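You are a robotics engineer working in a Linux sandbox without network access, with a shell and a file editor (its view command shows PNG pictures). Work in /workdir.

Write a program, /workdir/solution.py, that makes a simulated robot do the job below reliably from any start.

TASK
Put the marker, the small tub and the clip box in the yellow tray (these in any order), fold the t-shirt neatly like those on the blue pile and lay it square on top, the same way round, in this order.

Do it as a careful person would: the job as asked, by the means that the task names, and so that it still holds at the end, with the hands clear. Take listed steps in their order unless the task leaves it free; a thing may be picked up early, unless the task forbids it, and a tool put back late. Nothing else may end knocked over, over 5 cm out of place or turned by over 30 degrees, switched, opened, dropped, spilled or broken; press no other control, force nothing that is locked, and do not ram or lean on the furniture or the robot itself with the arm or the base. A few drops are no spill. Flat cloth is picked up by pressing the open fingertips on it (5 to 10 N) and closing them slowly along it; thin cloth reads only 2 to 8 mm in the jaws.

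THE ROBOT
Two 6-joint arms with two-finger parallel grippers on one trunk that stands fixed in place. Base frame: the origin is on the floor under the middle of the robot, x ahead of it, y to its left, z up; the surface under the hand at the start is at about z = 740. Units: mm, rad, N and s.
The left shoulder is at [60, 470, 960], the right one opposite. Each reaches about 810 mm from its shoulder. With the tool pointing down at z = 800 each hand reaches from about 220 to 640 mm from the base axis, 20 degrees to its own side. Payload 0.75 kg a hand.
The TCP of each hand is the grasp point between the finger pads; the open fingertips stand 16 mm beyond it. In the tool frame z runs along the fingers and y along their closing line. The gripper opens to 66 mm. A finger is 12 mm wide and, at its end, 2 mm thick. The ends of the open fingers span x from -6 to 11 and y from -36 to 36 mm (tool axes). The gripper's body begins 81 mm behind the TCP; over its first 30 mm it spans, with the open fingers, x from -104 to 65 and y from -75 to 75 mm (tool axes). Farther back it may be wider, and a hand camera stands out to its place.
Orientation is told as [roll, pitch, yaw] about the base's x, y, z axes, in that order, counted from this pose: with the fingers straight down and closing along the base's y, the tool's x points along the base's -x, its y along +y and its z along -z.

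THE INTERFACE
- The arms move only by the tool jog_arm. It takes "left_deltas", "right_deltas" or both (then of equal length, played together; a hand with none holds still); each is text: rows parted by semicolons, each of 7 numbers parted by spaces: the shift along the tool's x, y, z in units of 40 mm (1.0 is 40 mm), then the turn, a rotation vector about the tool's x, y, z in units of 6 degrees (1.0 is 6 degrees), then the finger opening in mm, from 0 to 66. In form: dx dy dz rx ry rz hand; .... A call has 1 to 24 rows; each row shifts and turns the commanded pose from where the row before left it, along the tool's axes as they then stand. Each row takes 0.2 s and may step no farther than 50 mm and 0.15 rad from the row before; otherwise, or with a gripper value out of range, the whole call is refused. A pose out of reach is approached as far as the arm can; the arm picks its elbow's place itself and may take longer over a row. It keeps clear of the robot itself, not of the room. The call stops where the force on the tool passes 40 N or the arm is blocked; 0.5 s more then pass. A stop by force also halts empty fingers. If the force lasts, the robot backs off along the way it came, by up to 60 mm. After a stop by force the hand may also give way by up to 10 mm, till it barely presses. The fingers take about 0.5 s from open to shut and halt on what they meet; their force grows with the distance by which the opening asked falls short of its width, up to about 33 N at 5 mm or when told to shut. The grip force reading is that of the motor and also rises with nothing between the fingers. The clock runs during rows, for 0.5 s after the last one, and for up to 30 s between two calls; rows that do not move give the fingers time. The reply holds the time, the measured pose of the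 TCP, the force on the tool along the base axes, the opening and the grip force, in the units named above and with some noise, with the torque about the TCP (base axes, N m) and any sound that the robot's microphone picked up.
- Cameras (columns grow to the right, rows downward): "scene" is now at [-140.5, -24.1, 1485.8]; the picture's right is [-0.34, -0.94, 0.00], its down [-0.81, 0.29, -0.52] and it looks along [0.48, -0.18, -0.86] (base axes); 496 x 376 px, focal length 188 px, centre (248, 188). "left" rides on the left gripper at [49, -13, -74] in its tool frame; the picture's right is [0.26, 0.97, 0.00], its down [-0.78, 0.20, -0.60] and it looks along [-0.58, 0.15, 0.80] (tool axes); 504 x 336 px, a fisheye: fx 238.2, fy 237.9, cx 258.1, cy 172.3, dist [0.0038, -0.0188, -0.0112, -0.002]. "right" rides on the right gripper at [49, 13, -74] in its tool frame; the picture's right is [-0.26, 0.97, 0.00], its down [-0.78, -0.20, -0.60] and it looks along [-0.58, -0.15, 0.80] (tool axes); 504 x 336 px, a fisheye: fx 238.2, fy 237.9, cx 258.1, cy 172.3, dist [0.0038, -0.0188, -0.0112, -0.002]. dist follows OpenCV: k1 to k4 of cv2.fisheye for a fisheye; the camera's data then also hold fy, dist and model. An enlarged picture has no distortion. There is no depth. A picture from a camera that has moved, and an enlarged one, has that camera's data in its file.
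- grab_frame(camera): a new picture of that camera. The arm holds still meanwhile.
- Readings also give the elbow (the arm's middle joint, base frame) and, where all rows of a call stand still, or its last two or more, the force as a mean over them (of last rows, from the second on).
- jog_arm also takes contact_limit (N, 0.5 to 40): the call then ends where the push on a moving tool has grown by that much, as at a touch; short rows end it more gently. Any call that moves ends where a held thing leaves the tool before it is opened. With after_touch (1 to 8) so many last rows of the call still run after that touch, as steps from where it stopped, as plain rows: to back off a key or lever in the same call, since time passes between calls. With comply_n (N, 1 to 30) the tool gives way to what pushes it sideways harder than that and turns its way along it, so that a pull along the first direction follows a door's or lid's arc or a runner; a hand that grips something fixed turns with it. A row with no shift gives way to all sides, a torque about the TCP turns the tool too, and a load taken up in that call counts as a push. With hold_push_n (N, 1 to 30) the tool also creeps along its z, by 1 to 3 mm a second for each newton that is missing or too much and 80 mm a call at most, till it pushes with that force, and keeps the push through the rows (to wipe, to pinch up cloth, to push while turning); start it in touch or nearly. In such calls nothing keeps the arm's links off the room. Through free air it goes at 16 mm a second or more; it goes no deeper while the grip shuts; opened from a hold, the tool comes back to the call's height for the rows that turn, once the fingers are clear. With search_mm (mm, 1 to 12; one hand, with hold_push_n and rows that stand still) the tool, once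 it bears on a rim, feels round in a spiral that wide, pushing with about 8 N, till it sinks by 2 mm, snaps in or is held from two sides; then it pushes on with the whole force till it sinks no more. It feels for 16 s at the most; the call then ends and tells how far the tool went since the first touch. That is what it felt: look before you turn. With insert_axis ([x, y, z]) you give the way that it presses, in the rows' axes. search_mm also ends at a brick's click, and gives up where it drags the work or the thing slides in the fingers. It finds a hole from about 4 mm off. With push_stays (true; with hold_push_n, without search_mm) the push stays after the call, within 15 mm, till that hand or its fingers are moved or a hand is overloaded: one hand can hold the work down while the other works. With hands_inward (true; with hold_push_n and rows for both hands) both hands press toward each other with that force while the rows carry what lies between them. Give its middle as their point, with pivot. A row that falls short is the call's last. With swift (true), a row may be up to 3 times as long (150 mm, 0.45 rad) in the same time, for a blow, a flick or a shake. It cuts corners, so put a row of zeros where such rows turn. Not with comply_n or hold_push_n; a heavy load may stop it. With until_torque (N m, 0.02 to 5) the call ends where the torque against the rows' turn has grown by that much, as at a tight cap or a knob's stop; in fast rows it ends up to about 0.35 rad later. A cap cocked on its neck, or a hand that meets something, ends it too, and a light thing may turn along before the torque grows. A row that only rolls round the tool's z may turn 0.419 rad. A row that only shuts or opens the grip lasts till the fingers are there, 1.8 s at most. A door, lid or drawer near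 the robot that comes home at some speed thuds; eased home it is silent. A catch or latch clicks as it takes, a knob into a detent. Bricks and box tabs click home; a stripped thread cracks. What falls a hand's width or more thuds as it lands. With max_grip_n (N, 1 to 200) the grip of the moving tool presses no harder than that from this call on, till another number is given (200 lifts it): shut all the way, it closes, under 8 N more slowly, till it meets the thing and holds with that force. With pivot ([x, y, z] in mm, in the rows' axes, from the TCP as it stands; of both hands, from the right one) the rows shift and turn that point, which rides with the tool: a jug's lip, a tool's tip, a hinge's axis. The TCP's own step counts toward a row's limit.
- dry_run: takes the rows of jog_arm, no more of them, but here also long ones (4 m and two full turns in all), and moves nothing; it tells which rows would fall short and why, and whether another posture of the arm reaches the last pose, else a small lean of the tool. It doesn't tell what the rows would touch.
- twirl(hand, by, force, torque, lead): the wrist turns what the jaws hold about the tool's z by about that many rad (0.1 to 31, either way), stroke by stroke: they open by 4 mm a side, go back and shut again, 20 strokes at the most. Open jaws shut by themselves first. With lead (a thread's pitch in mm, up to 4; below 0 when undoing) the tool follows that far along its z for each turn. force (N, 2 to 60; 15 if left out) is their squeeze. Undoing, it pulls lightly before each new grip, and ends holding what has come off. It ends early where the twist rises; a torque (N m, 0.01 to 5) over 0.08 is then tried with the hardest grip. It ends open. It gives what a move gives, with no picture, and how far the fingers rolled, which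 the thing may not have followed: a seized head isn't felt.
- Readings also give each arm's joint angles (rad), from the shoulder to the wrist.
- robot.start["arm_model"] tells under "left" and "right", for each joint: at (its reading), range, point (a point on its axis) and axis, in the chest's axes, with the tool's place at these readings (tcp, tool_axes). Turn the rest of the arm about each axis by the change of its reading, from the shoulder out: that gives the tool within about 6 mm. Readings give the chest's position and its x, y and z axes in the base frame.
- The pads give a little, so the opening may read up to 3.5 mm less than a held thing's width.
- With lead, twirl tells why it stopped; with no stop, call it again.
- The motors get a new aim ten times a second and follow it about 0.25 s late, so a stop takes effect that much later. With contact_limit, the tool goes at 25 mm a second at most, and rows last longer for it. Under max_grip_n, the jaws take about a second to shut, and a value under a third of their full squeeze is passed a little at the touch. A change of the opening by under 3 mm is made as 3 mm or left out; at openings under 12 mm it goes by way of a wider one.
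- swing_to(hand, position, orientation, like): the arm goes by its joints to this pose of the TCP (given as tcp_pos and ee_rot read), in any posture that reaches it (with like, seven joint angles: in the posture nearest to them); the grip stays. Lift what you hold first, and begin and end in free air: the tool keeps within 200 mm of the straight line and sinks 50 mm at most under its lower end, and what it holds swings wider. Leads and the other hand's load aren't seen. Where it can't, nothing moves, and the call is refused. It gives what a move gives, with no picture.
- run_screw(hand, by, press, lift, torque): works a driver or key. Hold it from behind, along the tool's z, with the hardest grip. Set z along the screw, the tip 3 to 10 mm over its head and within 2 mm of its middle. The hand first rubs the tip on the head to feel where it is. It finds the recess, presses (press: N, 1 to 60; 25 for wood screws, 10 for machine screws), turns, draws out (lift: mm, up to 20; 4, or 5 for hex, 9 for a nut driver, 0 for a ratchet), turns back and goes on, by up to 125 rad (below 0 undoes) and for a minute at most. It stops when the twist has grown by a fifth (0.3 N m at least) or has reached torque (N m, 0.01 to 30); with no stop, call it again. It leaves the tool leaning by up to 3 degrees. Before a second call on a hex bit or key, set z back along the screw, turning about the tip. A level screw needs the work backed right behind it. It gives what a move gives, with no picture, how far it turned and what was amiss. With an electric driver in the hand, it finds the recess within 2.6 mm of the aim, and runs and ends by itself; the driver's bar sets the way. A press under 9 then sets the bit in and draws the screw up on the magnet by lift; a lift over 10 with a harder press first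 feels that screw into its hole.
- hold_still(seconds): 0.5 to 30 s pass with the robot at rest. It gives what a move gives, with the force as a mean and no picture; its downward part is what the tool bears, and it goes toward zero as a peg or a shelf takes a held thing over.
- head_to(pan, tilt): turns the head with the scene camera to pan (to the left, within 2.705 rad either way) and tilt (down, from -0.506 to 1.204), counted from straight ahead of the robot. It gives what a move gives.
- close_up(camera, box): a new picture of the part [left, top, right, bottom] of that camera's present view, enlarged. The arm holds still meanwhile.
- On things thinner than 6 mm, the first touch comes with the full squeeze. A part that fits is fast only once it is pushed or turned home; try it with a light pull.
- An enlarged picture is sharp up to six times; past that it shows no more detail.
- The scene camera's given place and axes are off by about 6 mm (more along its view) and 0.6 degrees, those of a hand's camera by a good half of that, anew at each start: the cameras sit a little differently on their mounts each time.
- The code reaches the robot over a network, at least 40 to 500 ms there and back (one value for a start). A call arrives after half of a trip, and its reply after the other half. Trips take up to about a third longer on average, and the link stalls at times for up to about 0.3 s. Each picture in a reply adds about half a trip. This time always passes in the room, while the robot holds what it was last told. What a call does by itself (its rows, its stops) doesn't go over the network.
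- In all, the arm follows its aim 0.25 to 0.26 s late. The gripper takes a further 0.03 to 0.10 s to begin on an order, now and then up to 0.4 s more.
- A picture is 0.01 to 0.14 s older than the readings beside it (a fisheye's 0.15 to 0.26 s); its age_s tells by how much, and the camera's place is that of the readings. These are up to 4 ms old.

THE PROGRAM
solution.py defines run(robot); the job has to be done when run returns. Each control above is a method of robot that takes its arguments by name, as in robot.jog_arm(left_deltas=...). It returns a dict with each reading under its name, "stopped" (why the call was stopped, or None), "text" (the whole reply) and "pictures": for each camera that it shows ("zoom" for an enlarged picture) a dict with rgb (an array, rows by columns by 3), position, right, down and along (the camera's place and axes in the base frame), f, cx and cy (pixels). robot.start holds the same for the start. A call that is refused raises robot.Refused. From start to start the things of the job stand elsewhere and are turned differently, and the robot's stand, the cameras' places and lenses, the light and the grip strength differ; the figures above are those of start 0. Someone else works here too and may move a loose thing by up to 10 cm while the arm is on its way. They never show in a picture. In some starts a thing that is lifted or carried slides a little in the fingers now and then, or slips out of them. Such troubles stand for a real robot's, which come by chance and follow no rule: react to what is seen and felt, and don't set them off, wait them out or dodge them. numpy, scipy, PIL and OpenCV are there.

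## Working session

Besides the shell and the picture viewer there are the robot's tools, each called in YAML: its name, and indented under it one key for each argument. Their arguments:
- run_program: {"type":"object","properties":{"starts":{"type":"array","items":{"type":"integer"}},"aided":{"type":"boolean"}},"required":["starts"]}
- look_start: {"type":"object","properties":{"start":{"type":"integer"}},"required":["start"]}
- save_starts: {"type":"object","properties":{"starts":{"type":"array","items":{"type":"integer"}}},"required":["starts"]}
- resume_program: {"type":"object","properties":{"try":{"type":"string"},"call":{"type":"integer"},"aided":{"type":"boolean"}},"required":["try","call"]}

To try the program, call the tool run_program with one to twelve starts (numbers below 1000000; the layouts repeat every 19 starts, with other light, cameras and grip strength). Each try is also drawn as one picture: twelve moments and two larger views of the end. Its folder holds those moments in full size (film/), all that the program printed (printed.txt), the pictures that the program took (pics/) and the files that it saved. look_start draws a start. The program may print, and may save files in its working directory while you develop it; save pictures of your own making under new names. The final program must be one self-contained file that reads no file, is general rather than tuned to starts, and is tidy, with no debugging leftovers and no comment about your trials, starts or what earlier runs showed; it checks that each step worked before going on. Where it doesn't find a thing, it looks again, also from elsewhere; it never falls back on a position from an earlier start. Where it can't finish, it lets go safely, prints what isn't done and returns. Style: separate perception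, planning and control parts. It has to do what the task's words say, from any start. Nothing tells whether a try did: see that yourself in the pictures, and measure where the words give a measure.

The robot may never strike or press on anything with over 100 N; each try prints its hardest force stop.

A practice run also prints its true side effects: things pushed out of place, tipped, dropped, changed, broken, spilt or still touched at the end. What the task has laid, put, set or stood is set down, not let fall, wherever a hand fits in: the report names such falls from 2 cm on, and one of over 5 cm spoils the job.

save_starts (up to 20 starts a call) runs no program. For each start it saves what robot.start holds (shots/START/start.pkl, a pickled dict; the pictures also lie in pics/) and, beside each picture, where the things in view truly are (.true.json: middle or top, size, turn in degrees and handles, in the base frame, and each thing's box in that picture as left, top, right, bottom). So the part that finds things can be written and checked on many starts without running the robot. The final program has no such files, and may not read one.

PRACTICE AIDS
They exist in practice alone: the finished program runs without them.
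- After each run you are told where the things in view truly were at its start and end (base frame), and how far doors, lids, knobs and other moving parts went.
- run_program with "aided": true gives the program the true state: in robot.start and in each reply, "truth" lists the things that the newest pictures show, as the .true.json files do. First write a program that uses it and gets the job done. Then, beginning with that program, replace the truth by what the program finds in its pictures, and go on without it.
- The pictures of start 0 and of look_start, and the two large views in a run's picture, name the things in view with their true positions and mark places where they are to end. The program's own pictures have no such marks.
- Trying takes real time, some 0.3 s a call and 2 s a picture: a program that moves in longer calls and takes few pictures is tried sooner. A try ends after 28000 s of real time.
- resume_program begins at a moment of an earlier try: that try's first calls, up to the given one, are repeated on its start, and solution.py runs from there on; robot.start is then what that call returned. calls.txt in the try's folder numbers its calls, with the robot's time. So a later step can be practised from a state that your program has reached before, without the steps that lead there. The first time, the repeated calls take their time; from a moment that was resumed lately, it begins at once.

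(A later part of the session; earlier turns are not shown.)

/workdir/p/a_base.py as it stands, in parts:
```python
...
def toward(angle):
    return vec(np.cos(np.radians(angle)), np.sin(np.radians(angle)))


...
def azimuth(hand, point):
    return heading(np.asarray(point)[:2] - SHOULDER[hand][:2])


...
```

```bash
cd /workdir && ls && ls p && wc -l p/* && cat p/a_base.py p/c_plan.py
```

```text
cal0.py
cal1.py
cal2.py
cal3.py
cal4.py
cal5.py
cal6.py
mk.sh
mock.py
ms.py
multi.py
p
pics
pics.py
runs
sag.py
shots
solution.py
src
start0
tmp
viz.py
a_base.py
b_see.py
c_plan.py
d_ctl.py
x1.py
x_dbg.py
   99 p/a_base.py
  196 p/b_see.py
   28 p/c_plan.py
  198 p/d_ctl.py
   36 p/x1.py
   72 p/x_dbg.py
  629 total
"""Puts three small things in a tray, folds a t-shirt and lays it on the pile.

Units are mm and degrees, in the base frame.  A hand's place is that of its fingertips.
"""
import cv2
import numpy as np
from scipy.optimize import least_squares
from scipy.spatial.transform import Rotation

LEFT, RIGHT = HANDS = ('left', 'right')
SIDE = {LEFT: 1, RIGHT: -1}
TABLE = 740.0
TABLE_FRONT = 240.0

UPPER_ARM, FOREARM, WRIST_TO_TCP, TCP_TO_TIP = 305.9, 300.0, 200.0, 16.0
UPPER_ARM_BEND = 0.1974
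SHOULDER = {hand: np.array([60.0, 470.0 * SIDE[hand], 960.0]) for hand in HANDS}
TOOL_DOWN = np.diag([-1.0, 1.0, -1.0])
OPEN = 66.0


class Failure(Exception):
    """A step did not work and cannot be put right."""


# ---------------------------------------------------------------- geometry

def vec(*values):
    return np.array(values, float)


def at(xy, height=0.0):
    """The point that lies height above the table at xy."""
    return vec(xy[0], xy[1], TABLE + height)


def norm(v):
    return np.linalg.norm(v, axis=-1)


def unit(v):
    return v / (norm(v) + 1e-9)


def heading(v):
    return np.degrees(np.arctan2(v[1], v[0]))


def toward(angle):
    return vec(np.cos(np.radians(angle)), np.sin(np.radians(angle)))


def wrap(angle, period=360.0):
    return (angle + period / 2) % period - period / 2


def spin(rotvec):
    """The matrix of a rotation vector given in degrees."""
    return Rotation.from_rotvec(np.radians(rotvec)).as_matrix()


def spin_of(matrix):
    return np.degrees(Rotation.from_matrix(matrix).as_rotvec())


def azimuth(hand, point):
    return heading(np.asarray(point)[:2] - SHOULDER[hand][:2])


def arm_angles(hand, wrist):
    """Distance of the wrist from the shoulder, the shoulder's angle and the forearm's direction."""
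    offset = wrist - SHOULDER[hand]
    radius, distance = norm(offset[..., :2]), norm(offset)
    span = np.clip(distance, 20.0, UPPER_ARM + FOREARM - 0.1)
    slope = np.arctan2(radius, offset[..., 2])
    at_shoulder = np.arccos((UPPER_ARM ** 2 + span ** 2 - FOREARM ** 2) / (2 * UPPER_ARM * span))
    at_wrist = np.arccos((FOREARM ** 2 + span ** 2 - UPPER_ARM ** 2) / (2 * FOREARM * span))
    level = np.sin(slope + at_wrist) / np.maximum(radius, 1.0)
    forearm = np.stack([offset[..., 0] * level, offset[..., 1] * level, np.cos(slope + at_wrist)], -1)
    return distance, slope - at_shoulder - UPPER_ARM_BEND, forearm


def joint_axes(hand, tcp, axes):
    """Direction and a point of each of the six joint axes, from the shoulder out."""
    wrist = tcp - WRIST_TO_TCP * axes[:, 2]
    forearm = arm_angles(hand, wrist)[2]
    across = vec(*toward(azimuth(hand, wrist) + 90), 0)
    return [(vec(0, 0, 1), SHOULDER[hand]), (across, SHOULDER[hand]), (across, wrist - FOREARM * forearm),
            (forearm, wrist), (unit(np.cross(forearm, axes[:, 2])), wrist), (axes[:, 2], wrist)]


def arm_error(joints, error):
    """The motion (matrix, shift) from the read to the true tool, for six joint offsets and a shift."""
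    matrix, shift = np.eye(3), error[6:9].copy()
    for turn, (_, point) in zip(spin([axis * offset for (axis, _), offset in zip(joints, error)]), joints):
        shift += matrix @ (point - turn @ point)
        matrix = matrix @ turn
    return matrix, shift


# ---------------------------------------------------------------- planning: tool poses

WRIST_REACH = 588.0
LEANS = np.arange(-40.0, 130.0, 0.25)


def tool_pose(hand, tip, yaw, lean=0.0):
    """Tool axes for the fingertips at tip, and by how much the pose is beyond the arm.

    The tool leans as near to the wanted lean as the arm allows.  Near the table it leans only
    about its closing line, so that both fingertips stay level."""
    height = tip[2] - TABLE
    way = yaw + np.clip((height - 70) / 130, 0, 1) * wrap(azimuth(hand, tip) - yaw)
    angles = np.radians(LEANS)
    fingers = np.c_[np.outer(np.sin(angles), toward(way)), -np.cos(angles)]
    distance, shoulder, forearm = arm_angles(hand, tip - (WRIST_TO_TCP + TCP_TO_TIP) * fingers)
    bend = np.arccos(np.clip(np.sum(forearm * fingers, -1), -1, 1))
    steepest = 42 + 0.5 * max(height - 20, 0)
    beyond = (np.maximum(distance - WRIST_REACH, 0) + 200 * np.maximum(shoulder - 1.17, 0)
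              + 100 * np.maximum(bend - 2.0, 0) + 10 * np.maximum(LEANS - steepest, 0))
    best = np.argmin(beyond + 20 * np.maximum(0.6 - bend, 0) + 0.1 * abs(LEANS - lean))
    return spin(LEANS[best] * vec(*toward(way - 90), 0)) @ spin(vec(0, 0, yaw)) @ TOOL_DOWN, beyond[best]


def reaches(hand, tip, yaw):
    return tool_pose(hand, tip, yaw)[1] < 8
```

```bash
cd /workdir && cat p/b_see.py
```

```text
# ---------------------------------------------------------------- perception: cameras

class Camera:
    """A picture with the place and lens of the camera that took it."""

    def __init__(self, picture):
        self.rgb = np.ascontiguousarray(picture['rgb'])
        self.position = np.array(picture['position'], float)
        self.axes = np.array([picture[key] for key in ('right', 'down', 'along')], float).T
        self.focal = vec(picture['f'], picture.get('fy', picture['f']))
        self.centre = vec(picture['cx'], picture['cy'])
        self.fisheye = picture['dist'] if picture.get('model') == 'fisheye' else None

    def placed(self, position, axes):
        other = object.__new__(Camera)
        other.__dict__.update(self.__dict__, position=position, axes=axes)
        return other

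    def remounted(self, error):
        """The camera turned and shifted along its own axes."""
        return self.placed(self.position + self.axes @ error[3:6], self.axes @ spin(error[:3]))

    def carried(self, matrix, shift):
        return self.placed(matrix @ self.position + shift, matrix @ self.axes)

    def local(self, points):
        return (points - self.position) @ self.axes

    def project(self, points):
        local = self.local(points)
        flat, depth = local[..., :2], local[..., 2]
        if self.fisheye is None:
            scale, seen = 1 / np.maximum(depth, 1.0), depth > 1
        else:
            radius = norm(flat) + 1e-9
            angle = np.arctan2(radius, depth)
            scale, seen = angle * np.polyval([*self.fisheye[::-1], 1], angle ** 2) / radius, angle < 1.0
        return np.where(seen[..., None], self.centre + self.focal * flat * scale[..., None], -99.0)

    def hit(self, rays, z=TABLE):
        """Where rays, given in the camera's axes, meet the level z."""
        rays = rays @ self.axes.T
        return (self.position + rays * ((z - self.position[2]) / rays[..., 2:]))[..., :2]


class Map:
    """A grid over a part of the table, for views from above: rows run along -x, columns along -y."""

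    def __init__(self, x_range, y_range, step):
        self.corner, self.step = vec(x_range[1], y_range[1]), step
        self.xy = np.stack(np.meshgrid(np.arange(x_range[1], x_range[0], -step),
                                       np.arange(y_range[1], y_range[0], -step), indexing='ij'), -1)

    def sample(self, camera, image, z=TABLE):
        """The image laid onto the level z, and where it covers the grid."""
        pixel = camera.project(np.dstack([self.xy, np.full(self.xy.shape[:2], z)])).astype(np.float32) - 0.5
        covered = np.all((pixel > 1) & (pixel < vec(*image.shape[1::-1]) - 2), -1)
        return cv2.remap(image, pixel, None, cv2.INTER_LINEAR), covered

    def view(self, cameras, z=TABLE):
        out = np.zeros(self.xy.shape[:2] + (3,), np.uint8)
        for camera in cameras:
            image, covered = self.sample(camera, camera.rgb, z)
            out[covered] = image[covered]
        return out

    def place(self, cells):
        """xy of cells given as OpenCV points (column, row)."""
        return self.corner - self.step * np.asarray(cells, float)[..., ::-1]

    def cell(self, xy):
        return ((self.corner - np.asarray(xy)[..., :2]) / self.step)[..., ::-1]


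def channels(rgb):
    return np.moveaxis(rgb.astype(np.float32), -1, 0)


def is_table(rgb):
    r, g, b = channels(cv2.GaussianBlur(rgb, (0, 0), 1))
    return (g > 70) & (b < 1.02 * g) & (b > 0.5 * g) & (r < 1.3 * g) & (r > 0.75 * g)


def is_blue(rgb):
    r, g, b = channels(rgb)
    return ((b - r) > 0.2 * (b + r + 20)) & (b > 1.08 * g)


def blobs(mask, least=1):
    """The connected parts of a mask that have at least so many cells, the largest first."""
    _, labels, stats, _ = cv2.connectedComponentsWithStats(mask.astype(np.uint8))
    areas = stats[1:, cv2.CC_STAT_AREA]
    return [labels == k + 1 for k in np.argsort(-areas) if areas[k] >= least]


def outline(grid, blob):
    contours = cv2.findContours(blob.astype(np.uint8), cv2.RETR_EXTERNAL, cv2.CHAIN_APPROX_NONE)[0]
    return grid.place(max(contours, key=len)[:, 0])


# ---------------------------------------------------------------- perception: calibration

class Calibration:
    """Finds the offsets of the joints and the camera mounts from the grain of the table top,
    which the hands' cameras and the scene camera see alike."""

    PATCH = 22
    SCENE_SPREAD = [0.4] * 3 + [4.5] * 3
    ARM_SPREAD = [1, 1, 1, 3, 3, 3] + [10, 10, 3] + [0.25] * 3 + [2.5] * 3

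    def __init__(self):
        self.scene = np.zeros(6)
        self.arm = {hand: np.zeros(9) for hand in HANDS}
        self.mount = {hand: np.zeros(6) for hand in HANDS}
        self.grid = Map((TABLE_FRONT + 10, 900), (-985, 510), 1.5)

    def tool_error(self, hand, tcp, axes):
        return arm_error(joint_axes(hand, tcp, axes), self.arm[hand])

    def grain(self, camera):
        brightness = np.log(camera.rgb[..., :2].mean(-1, dtype=np.float32) + 10)
        bare = cv2.erode(is_table(camera.rgb).astype(np.float32), np.ones((7, 7)))
        both, covered = self.grid.sample(camera, np.dstack([brightness, bare]))
        weight = (covered & (both[..., 1] > 0.9)).astype(np.float32)
        if camera.fisheye is not None:
            weight *= norm(self.grid.xy - camera.position[:2]) < 2 * (camera.position[2] - TABLE)
        fine, coarse = (cv2.GaussianBlur(both[..., 0] * weight, (0, 0), sigma)
                        / (cv2.GaussianBlur(weight, (0, 0), sigma) + 1e-4) for sigma in (1.3, 6))
        return np.clip(fine - coarse, -0.03, 0.03) * weight, weight

    def match(self, camera, reference, search):
        """Rays of the camera to patches of the table, and the patches' places in the reference."""
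        grain, weight = self.grain(camera)
        half, margin = self.PATCH, self.PATCH + search
        usable = cv2.blur(weight * reference[1], (2 * half, 2 * half)) > 0.8
        rays, places = [], []
        for row in range(margin, grain.shape[0] - margin, half):
            for col in range(margin, grain.shape[1] - margin, half):
                if not usable[row, col]:
                    continue
                score = cv2.matchTemplate(reference[0][row - margin:row + margin, col - margin:col + margin],
                                          grain[row - half:row + half, col - half:col + half], cv2.TM_CCOEFF_NORMED)
                _, best, _, (u, v) = cv2.minMaxLoc(score)
                if best > 0.35 and 0 < u < 2 * search and 0 < v < 2 * search:
                    fine = [(a - c) / (2 * (a - 2 * b + c) - 1e-9) for a, b, c in (score[v, u - 1:u + 2], score[v - 1:v + 2, u])]
                    rays.append(camera.local(at(self.grid.xy[row, col])))
                    places.append(self.grid.place(vec(col + u, row + v) - search + fine))
        return np.array(rays), np.array(places)

    def register(self, camera, reference):
        """Matches from coarse to fine; None if too few patches agree."""
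        error = np.zeros(6)
        for search, tolerances in ((30, (10, 3, 1.5)), (8, (1.5,)), (4, (1.5,))):
            rays, places = self.match(camera.remounted(error), reference, search)
            if len(rays) < 10:
                return None
            for tolerance in tolerances:
                error = least_squares(lambda e: np.r_[(camera.remounted(e).hit(rays) - places).ravel(), e[:3] / 5, e[3:] / 15],
                                      error, loss='cauchy', f_scale=tolerance).x
        agree = norm(camera.remounted(error).hit(rays) - places) < 2.5
        return (rays[agree], places[agree]) if agree.sum() >= max(20, 0.7 * len(agree)) else None

    def solve(self, scene_views, shots):
        """shots: (hand, read TCP, read tool axes, camera).  Tells whether there was enough to go by."""
        reference = np.zeros((2,) + self.grid.xy.shape[:2], np.float32)
        for view in scene_views:
            seen = np.array(self.grain(view))
            reference = np.where(seen[1] > 0, seen, reference)
        scene, pairs = scene_views[0], []
        for hand, tcp, axes, camera in shots:
            found = self.register(camera, reference)
            if found:
                scene_rays = scene.local(np.c_[found[1], np.full(len(found[1]), TABLE)])
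                pairs.append((hand, joint_axes(hand, tcp, axes), camera, found[0], scene_rays))
        if any(sum(pair[0] == hand for pair in pairs) < 3 for hand in HANDS):
            return False
        spread = vec(*self.SCENE_SPREAD, *self.ARM_SPREAD, *self.ARM_SPREAD)
        usual = {hand: vec(450, 300 * SIDE[hand], 800) for hand in HANDS}

        def misfit(values):
            self.scene = values[:6]
            self.arm = {LEFT: values[6:15], RIGHT: values[21:30]}
            self.mount = {LEFT: values[15:21], RIGHT: values[30:36]}
            true_scene, out = scene.remounted(self.scene), [values / spread]
            for hand, joints, camera, rays, scene_rays in pairs:
                true = camera.remounted(self.mount[hand]).carried(*arm_error(joints, self.arm[hand]))
                out.append((true.hit(rays) - true_scene.hit(scene_rays)).ravel() / 2.5)
            for hand, tcp in usual.items():
                matrix, shift = self.tool_error(hand, tcp, TOOL_DOWN)
                out.append((matrix @ tcp + shift - tcp) * vec(0.3, 0.3, 1.5))
            return np.concatenate(out)

        misfit(least_squares(misfit, np.zeros(len(spread)), loss='soft_l1', x_scale=spread, ftol=1e-4).x)
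        return True
```

```bash
cd /workdir && cat p/d_ctl.py
```

```text
# ---------------------------------------------------------------- control

class Arm:
    """What one hand aims at, and the command that was last sent for it."""

    def __init__(self, hand):
        self.hand = hand
        self.tip, self.axes, self.yaw, self.lean = None, None, 0.0, 0.0
        self.opening = OPEN
        self.sent = None
        self.trim = (np.zeros(3), np.eye(3))


class Body:
    """Moves the hands to true places and takes pictures with true cameras."""

    ROW_TIME = 0.2
    HEAD = (-0.15, 0.85)

    def __init__(self, robot):
        self.robot, self.state = robot, robot.start
        self.calibration = Calibration()
        self.arms = {hand: Arm(hand) for hand in HANDS}
        self.scene = None
        for hand in HANDS:
            self.adopt(hand)

    # readings

    def reading(self, hand):
        axes = Rotation.from_euler('xyz', self.state[hand + '_ee_rot']).as_matrix() @ TOOL_DOWN
        return vec(*self.state[hand + '_tcp_pos']), axes

    def pose(self, hand):
        """The true fingertips and tool axes."""
        tcp, axes = self.reading(hand)
        matrix, shift = self.calibration.tool_error(hand, tcp, axes)
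        return matrix @ (tcp + TCP_TO_TIP * axes[:, 2]) + shift, matrix @ axes

    def tip(self, hand):
        return self.pose(hand)[0]

    def width(self, hand):
        return self.state[hand + '_gripper_width']

    # pictures

    def look(self, centre, radius):
        """An enlarged scene picture of the table round centre."""
        if self.scene is None:
            self.state = self.robot.head_to(pan=self.HEAD[0], tilt=self.HEAD[1])
            self.scene = Camera(self.robot.grab_frame(camera='scene')['pictures']['scene'])
        point = centre if len(centre) == 3 else at(centre)
        size = vec(*self.scene.rgb.shape[1::-1])
        half = np.minimum(self.scene.focal[0] * radius / self.scene.local(point)[2] * size / size[0], size / 2)
        middle = np.clip(self.scene.project(point), half, size - half)
        reply = self.robot.close_up(camera='scene', box=[int(v) for v in (*(middle - half), *(middle + half))])
        return Camera(reply['pictures']['zoom']).remounted(self.calibration.scene)

    def look_from(self, hand):
        camera = Camera(self.robot.grab_frame(camera=hand)['pictures'][hand]).remounted(self.calibration.mount[hand])
        return camera.carried(*self.calibration.tool_error(hand, *self.reading(hand)))

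    # motion

    def command(self, hand, tip, axes):
        """The pose to send, so that the soft arm comes to rest with its fingertips at tip."""
        tcp = tip - TCP_TO_TIP * axes[:, 2]
        matrix, shift = self.calibration.tool_error(hand, tcp, axes)
        sag = 0.02 * max(norm(tcp[:2] - SHOULDER[hand][:2]) - 280, 0)
        trim = self.arms[hand].trim
        return matrix.T @ (tcp - shift) + vec(0, 0, sag) + trim[0], trim[1] @ matrix.T @ axes

    def adopt(self, hand, turned=True):
        """Takes the place where the hand has got to as its aim and its command."""
        arm = self.arms[hand]
        tcp, axes = self.reading(hand)
        arm.tip, true_axes = self.pose(hand)
        arm.sent = (tcp, axes if turned else arm.sent[1])
        arm.trim = (np.zeros(3), np.eye(3) if turned else arm.trim[1])
        if turned:
            arm.axes, arm.yaw = true_axes, wrap(heading(true_axes[:, 1]) - 90)

    def send(self, rows, **options):
        """rows: for each hand a list of (tcp, axes, opening).  Tells whether all of them ran."""
        for first in range(0, len(next(iter(rows.values()))), 24):
            texts, turning = {}, {}
            for hand, track in rows.items():
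                arm, lines = self.arms[hand], []
                turning[hand] = norm(spin_of(arm.sent[1].T @ track[first:first + 24][-1][1])) > 2
                for tcp, axes, opening in track[first:first + 24]:
                    step = arm.sent[1].T @ (tcp - arm.sent[0]) / 40, spin_of(arm.sent[1].T @ axes) / 6
                    lines.append(' '.join(f'{v:.5f}' for v in (*step[0], *step[1], opening)))
                    arm.sent, arm.opening = (tcp, axes), opening
                texts[hand + '_deltas'] = ';'.join(lines)
            self.state = self.robot.jog_arm(**texts, **options)
            if self.state['stopped']:
                for hand in rows:
                    self.adopt(hand, turning[hand] or 'measured' in self.state['stopped'])
                return False
        return True

    def move(self, paths, speed=240.0, opening=None, **options):
        """paths: for each hand equally many way points (tip, yaw, lean); yaw and lean may be left out."""
        swift = speed > 245 and not options
        longest, widest = (145.0, 25.0) if swift else (48.0, 8.3)
        rows = {hand: [] for hand in paths}
        for points in zip(*paths.values()):
            legs = {hand: self.leg(hand, *point) for hand, point in zip(paths, points)}
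            count = int(np.ceil(max(leg[0] for leg in legs.values()) / (speed * self.ROW_TIME) + 1e-6))
            while True:
                tracks = {hand: [leg[1](k / count) for k in range(1, count + 1)] for hand, leg in legs.items()}
                excess = 0.0
                for hand, track in tracks.items():
                    poses = [rows[hand][-1] if rows[hand] else self.arms[hand].sent] + track
                    for a, b in zip(poses, poses[1:]):
                        excess = max(excess, norm(b[0] - a[0]) / longest, norm(spin_of(a[1].T @ b[1])) / widest)
                if excess <= 1:
                    break
                if count > 200:
                    raise Failure('no smooth path for the hands')
                count = int(np.ceil(count * excess))
            for hand, track in tracks.items():
                rows[hand] += [(*pose, self.arms[hand].opening if opening is None else opening) for pose in track]
        return self.send(rows, **(dict(swift=True) if swift else options))

    def leg(self, hand, tip, yaw=None, lean=None):
        """Makes the way point the hand's aim; gives the way's length and the command along it."""
        arm = self.arms[hand]
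        start = vec(*arm.tip, arm.yaw, arm.lean)
        end = vec(*tip, arm.yaw if yaw is None else yaw, arm.lean if lean is None else lean)
        leftover = spin_of(arm.axes @ tool_pose(hand, arm.tip, arm.yaw, arm.lean)[0].T)

        def along(part):
            now = start + (end - start) * part
            return self.command(hand, now[:3], spin(leftover * (1 - part)) @ tool_pose(hand, now[:3], *now[3:])[0])

        arm.tip, arm.yaw, arm.lean = end[:3], end[3], end[4]
        arm.axes = tool_pose(hand, arm.tip, arm.yaw, arm.lean)[0]
        return norm(end[:3] - start[:3]), along

    def shift(self, hands, by, **options):
        return self.move({hand: [(self.arms[hand].tip + by,)] for hand in hands}, **options)

    def settle(self, hands, within=3.0, tries=2):
        """Trims the commands until the hands stand where they aim."""
        for _ in range(tries):
            off = []
            for hand in hands:
                arm = self.arms[hand]
                tip, axes = self.pose(hand)
                turn = spin_of(arm.axes @ axes.T)
                if norm(arm.tip - tip) > within or norm(turn) > 0.5 * within:
                    arm.trim = (arm.trim[0] + arm.tip - tip, spin(turn) @ arm.trim[1])
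                    off.append(hand)
            if not off:
                return
            self.shift(off, np.zeros(3))

    def swing(self, hand, tip, yaw):
        arm = self.arms[hand]
        arm.tip, arm.yaw, arm.lean, arm.trim = tip, yaw, 0.0, (np.zeros(3), np.eye(3))
        arm.axes = tool_pose(hand, tip, yaw)[0]
        arm.sent = self.command(hand, tip, arm.axes)
        orientation = Rotation.from_matrix(arm.sent[1] @ TOOL_DOWN).as_euler('xyz')
        self.state = self.robot.swing_to(hand=hand, position=arm.sent[0].tolist(), orientation=orientation.tolist())

    def fingers(self, hands, openings, **options):
        """Rows that stand still, one for each opening."""
        done = self.send({hand: [(*self.arms[hand].sent, float(w)) for w in openings] for hand in hands}, **options)
        if done and 'hold_push_n' in options:
            for hand in hands:
                self.adopt(hand, turned=False)
        return done

    # hands out of the way, calibration

    def park(self, hands=HANDS):
        self.move({hand: [(vec(340, 480 * SIDE[hand], 980), 0, 0)] for hand in hands}, speed=600)

    def calibrate(self):
        stands = [(350, 400, 985, 0, 0), (550, 300, 985, 50, 0), (550, 300, 985, -70, 0), (570, 170, 985, -35, 25),
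                  (330, 150, 985, -30, 0), (450, 300, 940, 0, -20), (650, 400, 965, 0, 20)]
        for hand in HANDS:
            self.swing(hand, vec(130, 720 * SIDE[hand], 1070), 50 * SIDE[hand])
        views = [self.look((560, y), 380) for y in (300, -100, -480, -780)]
        shots = []
        for x, y, z, yaw, lean in stands:
            self.move({hand: [(vec(x, y * SIDE[hand], z), yaw * SIDE[hand], lean)] for hand in HANDS}, speed=400)
            self.fingers(HANDS, [OPEN] * 2)
            for hand in HANDS:
                camera = self.look_from(hand)
                shots.append((hand, *self.reading(hand), camera))
        solved = self.calibration.solve(views, shots)
        self.park()
        return solved
```

```bash
cd /workdir && cat p/x_dbg.py p/x1.py mock.py ms.py mk.sh
```

```text
import time, pickle, os
IDS={0: [354.1, 222.8, 1072.1, 329.2, -130.4, 1048.8], 1: [305.0, 737.0, 983.3, 329.9, -128.7, 998.6], 2: [450.2, 300.6, 998.9, 283.9, -59.3, 1045.0], 3: [367.2, 200.7, 1031.5, 277.9, -83.5, 1074.4], 4: [417.5, 282.0, 1011.6, 330.4, -127.6, 1036.7], 5: [369.7, 194.3, 1008.8, 335.3, -113.4, 996.2], 6: [356.6, 218.8, 1002.2, 281.6, -70.2, 1080.9], 7: [385.3, 249.2, 1050.6, 282.7, -64.9, 1040.4], 8: [260.1, 128.5, 1080.5, 341.7, -92.0, 995.2], 9: [378.4, 177.3, 1003.9, 341.7, -93.5, 1040.7], 10: [356.9, 217.4, 1002.0, 279.7, -76.4, 1082.1], 11: [301.1, 187.9, 1089.4, 337.8, -105.3, 1031.4], 12: [359.2, 214.0, 1019.8, 341.0, -95.0, 1002.4], 13: [307.2, 177.3, 1090.3, 282.4, -65.7, 1086.2], 14: [358.5, 216.1, 993.2, 344.2, -82.5, 996.6], 15: [362.2, 208.7, 1004.9, 335.0, -114.7, 1001.7], 16: [406.9, 212.5, 993.4, 343.2, -87.0, 1009.6], 17: [354.7, 221.9, 1019.4, 278.6, -80.2, 1084.8], 18: [300.9, 744.0, 1068.7, 333.3, -119.1, 985.3]}
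import builtins
_LOG=open('log.txt','w'); _T0=time.time(); _N=[0]
np.set_printoptions(precision=1,suppress=True,linewidth=200)
def log(*a): builtins.print(*a,file=_LOG,flush=True)
def start_id(robot):
    v=np.array(robot.start['left_tcp_pos']+robot.start['right_tcp_pos'])
    return min(IDS,key=lambda i:np.linalg.norm(v-IDS[i]))
_send=Body.send
def _logged(s,rows,**o):
    ok=_send(s,rows,**o); r=s.state
    ex=[k for k in r if 'reach' in k or 'sound' in k or 'short' in k]
    log(f"  #{s.robot.n} t={r['t']:.1f} r={time.time()-_T0:.0f} n={len(next(iter(rows.values())))}",{k:v for k,v in o.items()},*[f"{h[0].upper()}{s.tip(h).round()} e{(s.tip(h)-s.arms[h].tip).round()} a{spin_of(s.pose(h)[1]@s.arms[h].axes.T).round()} F{np.round(r[h+'_force'])} w{s.width(h)}" for h in rows],r['stopped'] or '',*[(k,r[k]) for k in ex])
    return ok
Body.send=_logged
class Spy:
    def __init__(s,r): s.r=r; s.truth=r.start.get('truth'); s.n=0
    def __getattr__(s,k):
        f=getattr(s.r,k)
        if k in('start','Refused'): return f
        def g(**kw):
            s.n+=1; o=f(**kw)
            if k in('grab_frame','close_up'): s.truth=o.get('truth')
            return o
        return g
_init=Body.__init__
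Body.__init__=lambda s,r:_init(s,Spy(r))
def truth(b,name,key='centre'):
    for t in b.robot.truth or []:
        if t['name']==name and key in t: return t
def save(name,obj):
    _N[0]+=1; fn=f'm{_N[0]:02d}_{name}'
    if isinstance(obj,np.ndarray): cv2.imwrite(fn+'.png',obj[:,:,::-1])
    else: pickle.dump(obj,open(fn+'.pkl','wb'))
def note(b,name):
    t=truth(b,'work t-shirt'); log('##',name,'call',b.robot.n,'t',b.state['t'],t and {k:v for k,v in t.items() if k not in('name','box')}); return t
def snap(b,name,p,r):
    c=b.look(vec(*p),r); save(name,c.rgb); return note(b,name)
WIDE=Map((170,940),(-640,440),1.5)
def survey(b,name):
    cams=[b.look((540,y),400) for y in (-300,100)]
    img=WIDE.view(cams,TABLE+4); save('top_'+name,img); note(b,name); return img
def stage1(b):
    def see(name):
        b.look((480,200),450); return truth(b,name)
    T=see('yellow tray'); tr=vec(*T['centre'][:2]); ty=T['yaw']+90
    Q=spin(vec(0,0,ty))[:2,:2]
    for name,slot,z,op in (('small tub',(25,60),16,66),('clip box',(25,-45),6,66),('marker',(-38,0),4,45)):
        t=see(name)
        for k in range(3):
            p=vec(*t['centre'][:2])
            yaw=azimuth(LEFT,p) if name=='small tub' else wrap(t['yaw']+45,180)-45
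            if k==0: b.move({LEFT:[(at(p,160),yaw)]},speed=500,opening=op)
            b.move({LEFT:[(at(p,65),yaw)]},opening=op); b.settle([LEFT])
            b.look_from(LEFT); t=truth(b,name) or t
            if norm(vec(*t['centre'][:2])-p)<4: break
            log('MOVED',name,p,t)
        b.move({LEFT:[(at(p,z),yaw)]},speed=100)
        b.fingers([LEFT],[0],max_grip_n=15)
        g=tr+Q@vec(*slot); y2=yaw if name=='small tub' else ty-90
        b.move({LEFT:[(at(p,120),),(at(g,120),y2),(at(g,z+22),y2)]}); b.settle([LEFT])
        b.move({LEFT:[(at(g,z-8),y2)]},speed=25,contact_limit=4)
        b.fingers([LEFT],[min(66,b.width(LEFT)+14)]*2)
        b.move({LEFT:[(at(g,130),),(vec(300,520,950),-20)]})
    p=tr+Q@vec(0,108)
    b.move({LEFT:[(at(p,90),ty),(at(p,50),ty)]},opening=30); b.settle([LEFT]); b.move({LEFT:[(at(p,10),ty)]})
    b.fingers([LEFT],[0],max_grip_n=200)
    b.move({LEFT:[(at((400,545),12),ty)]},speed=120); b.fingers([LEFT],[30,30])
    b.move({LEFT:[(at((400,545),220),ty)]},opening=40)
    return p,ty
def pinch(b,spots,op=56,push=10,mode=0,hover=16):
    """spots: hand -> (xy,yaw)"""
    H=list(spots)
    b.move({h:[(at(p,130),y,0)] for h,(p,y) in spots.items()},speed=500,opening=op)
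    b.move({h:[(at(p,hover),y)] for h,(p,y) in spots.items()}); b.settle(H)
    b.fingers(H,[op]*6,hold_push_n=push)
    if mode==0: b.fingers(H,[op*.75,op*.5,13,0],hold_push_n=push)
    elif mode==1: b.fingers(H,[0],hold_push_n=push,max_grip_n=30)
    else: b.fingers(H,[0,0],hold_push_n=push)
    if any(b.state[h+'_finger_force']<20 for h in H): b.fingers(H,[0,0])
    log('PINCH',[(b.width(h),b.state[h+'_finger_force']) for h in H])
def letgo(b,H=HANDS,op=40):
    b.fingers(H,[op]*2)
    b.move({h:[(b.arms[h].tip-b.arms[h].axes[:,2]*40+vec(0,0,15),),(b.arms[h].tip-b.arms[h].axes[:,2]*60+vec(0,0,110),)] for h in H},speed=300)
def two(pts,y0,sp,yl=0,yr=0):
    return {LEFT:[(vec(x,y0+sp/2,TABLE+z),yl) for x,z in pts],RIGHT:[(vec(x,y0-sp/2,TABLE+z),yr) for x,z in pts]}
def run(robot):
    v=[0,2,3,4,6,7].index(start_id(robot))
    b=Body(robot); log('cal',b.calibrate(),time.time()-_T0); c=b.calibration; log(c.scene,c.arm,c.mount)
    save('cal',(c.scene,c.arm,c.mount))
    if v==0:
        for y in (300,150):
            b.move({LEFT:[(vec(400,y,1050),-170)]},speed=500); b.fingers([LEFT],[66]*2); cam=b.look_from(LEFT); save('plate',cam.__dict__)
        b.park()
    stage1(b); b.park(); survey(b,'start')
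    pinch(b,{LEFT:((418,-8),-50),RIGHT:((322,-412),0)},mode=v%3,hover=30)
    sp=[530,560,500,545,545,545][v]; y0=-110
    p=two([(520,700)],y0,sp); p[LEFT].insert(0,(vec(430,40,950),-50)); p[RIGHT].insert(0,(vec(350,-420,950),0))
    b.move(p,speed=400); b.settle(HANDS,within=8,tries=1); snap(b,'hang',(520,y0,1100),520)
    if v<3: b.move(two([(660,640),(700,500),(280,60),(260,20)],y0,sp))
    elif v==3: b.move(two([(660,640),(700,500),(150,160),(260,120),(330,20)],y0,sp))
    elif v==4:
        b.move(two([(350,700)],y0,sp)); b.move(two([(700,560),(690,500),(280,80),(260,20)],y0,sp),speed=650)
    else:
        b.move(two([(205,700),(205,420),(640,60),(660,20)],y0,sp))
    letgo(b); b.park(); survey(b,'B1')
import sys,os,pickle,json,runpy,numpy as np,glob,cv2
from scipy.spatial.transform import Rotation as Rot
from viz import load
R0=np.diag([-1.,1,-1])
class Refused(Exception): pass
class Mock:
    Refused=Refused
    def __init__(s,st):
        s.start=pickle.load(open(f'/workdir/shots/{st}/start.pkl','rb')); s.truth=json.load(open(f'/workdir/shots/{st}/pics/000_scene.true.json'))['things']; s.start['truth']=s.truth
        s.p={h:np.array(s.start[h+'_tcp_pos']) for h in('left','right')}; s.R={h:Rot.from_euler('xyz',s.start[h+'_ee_rot']).as_matrix()@R0 for h in s.p}; s.w={h:66 for h in s.p}; s.t=0
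        s.z=[load(f) for f in sorted(glob.glob('/workdir/runs/008_start0/pics/*zoom.png'))]; s.k=0
    def rep(s):
        r=dict(s.start,stopped=None,t=s.t,pictures={})
        for h in s.p: r.update({h+'_tcp_pos':list(s.p[h]),h+'_ee_rot':list(Rot.from_matrix(s.R[h]@R0).as_euler('xyz')),h+'_gripper_width':max(s.w[h],4),h+'_finger_force':33 if s.w[h]<4 else 0})
        return r
    def jog_arm(s,swift=False,**k):
        for h in s.p:
            if h+'_deltas' not in k: continue
            rows=np.array([[float(x) for x in r.split()] for r in k[h+'_deltas'].split(';')]); assert len(rows)<=24
            for r in rows:
                m=3 if swift else 1
                assert np.linalg.norm(r[:3])*40<=50*m and np.linalg.norm(r[3:6])*np.radians(6)<=.15*m and 0<=r[6]<=66,r
                s.p[h]=s.p[h]+s.R[h]@r[:3]*40; s.R[h]=s.R[h]@Rot.from_rotvec(r[3:6]*np.radians(6)).as_matrix(); s.w[h]=r[6]
                d=np.linalg.norm(s.p[h]-200*s.R[h][:,2]-[60,470 if h=='left' else -470,960])
                if d>600: print('REACH',h,s.p[h].round(),round(d))
        s.t+=.2*len(rows)+.7; return s.rep()
    def swing_to(s,hand,position,orientation): s.p[hand]=np.array(position); s.R[hand]=Rot.from_euler('xyz',orientation).as_matrix()@R0; return s.rep()
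    def head_to(s,**k): return s.rep()
    def hold_still(s,**k): return s.rep()
    def grab_frame(s,camera): return dict(pictures={camera:load('/workdir/runs/003_start0/pics/010_scene.png') if camera=='scene' else s.start['pictures'][camera]},truth=s.truth)
    def close_up(s,camera,box): s.k+=1; return dict(pictures={'zoom':s.z[(s.k-1)%4]},truth=s.truth)
os.makedirs('tmp/mock',exist_ok=True); os.chdir('tmp/mock')
for st in sys.argv[1:]:
    g=runpy.run_path('/workdir/solution.py'); g['Calibration'].solve=lambda *a:True
    m=Mock(int(st)); g['run'](m); print(st,'ok',round(m.t))
import sys,glob,cv2,re,numpy as np
from viz import sheet
# ms.py RUN pattern[,pattern] cols [out] [starts]
ds=sorted(glob.glob(f'runs/{sys.argv[1]}*'),key=lambda d:int(re.findall(r'start(\d+)',d)[0]))
if len(sys.argv)>5: ds=[d for d in ds if re.findall(r'start(\d+)',d)[0] in sys.argv[5].split(',')]
cols=int(sys.argv[3]); ims=[];lab=[]
for d in ds:
    fs=sorted(f for p in sys.argv[2].split(',') for f in glob.glob(f'{d}/**/m??_*{p}*.png',recursive=True))
    for f in fs:
        im=cv2.imread(f)
        if 'top_' in f and im.shape[:2]==(514,720):
            o=im.copy()
            for x in range(200,940,100): r=int((940-x)/1.5); cv2.line(o,(0,r),(720,r),(0,0,255),1); cv2.putText(im,str(x),(0,r-2),0,.5,(0,0,255),1)
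            for y in range(-600,440,100): r=int((440-y)/1.5); cv2.line(o,(r,0),(r,514),(0,0,255),1); cv2.putText(im,str(y),(r+2,14),0,.5,(0,0,255),1)
            im=cv2.addWeighted(o,.2,im,.8,0)
        s=1500/cols/im.shape[1]; ims.append(cv2.resize(im,None,fx=s,fy=s,interpolation=cv2.INTER_AREA if s<1 else cv2.INTER_CUBIC)); lab.append(re.findall(r'start(\d+)',d)[0]+' '+f.split('/')[-1][1:-4])
cv2.imwrite(sys.argv[4] if len(sys.argv)>4 else 'tmp/a.png',sheet(ims,cols,lab))
#!/bin/bash
cd /workdir/p; cat "$@" > ../solution.py; python3 -c "import ast;ast.parse(open('../solution.py').read())"
```

```bash
cd /workdir && python3 - <<'E'
s=open('p/c_plan.py').read()
s=s.replace("""    bend = np.arccos(np.clip(np.sum(forearm * fingers, -1), -1, 1))
""","""    outward = toward(azimuth(hand, tip))
    bend = np.subtract(*(np.arctan2(v[:, :2] @ outward, -v[:, 2]) for v in (forearm, fingers)))
""")
open('p/c_plan.py','w').write(s)
E
./mk.sh a_base.py b_see.py c_plan.py d_ctl.py x_dbg.py x1.py; python3 mock.py 0 2 3 4 6 7 2>&1 | tail -20
```

```text
0 ok 105
2 ok 98
3 ok 96
4 ok 97
6 ok 89
Traceback (most recent call last):
  File "/workdir/mock.py", line 35, in <module>
    m=Mock(int(st)); g['run'](m); print(st,'ok',round(m.t))
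                     ~~~~~~~~^^^
  File "/workdir/solution.py", line 629, in run
    b.move(two([(205,700),(205,420),(640,60),(660,20)],y0,sp))
    ~~~~~~^^^^^^^^^^^^^^^^^^^^^^^^^^^^^^^^^^^^^^^^^^^^^^^^^^^^
  File "/workdir/solution.py", line 446, in move
    raise Failure('no smooth path for the hands')
<run_path>.Failure: no smooth path for the hands
```

```bash
cd /workdir && sed -i 's/two(\[(205,700),(205,420),(640,60),(660,20)\]/two([(330,680),(300,420),(640,60),(660,20)]/' p/x1.py && ./mk.sh a_base.py b_see.py c_plan.py d_ctl.py x_dbg.py x1.py; python3 mock.py 0 7 2>&1 | tail -5
```

```text
0 ok 105
7 ok 92
```

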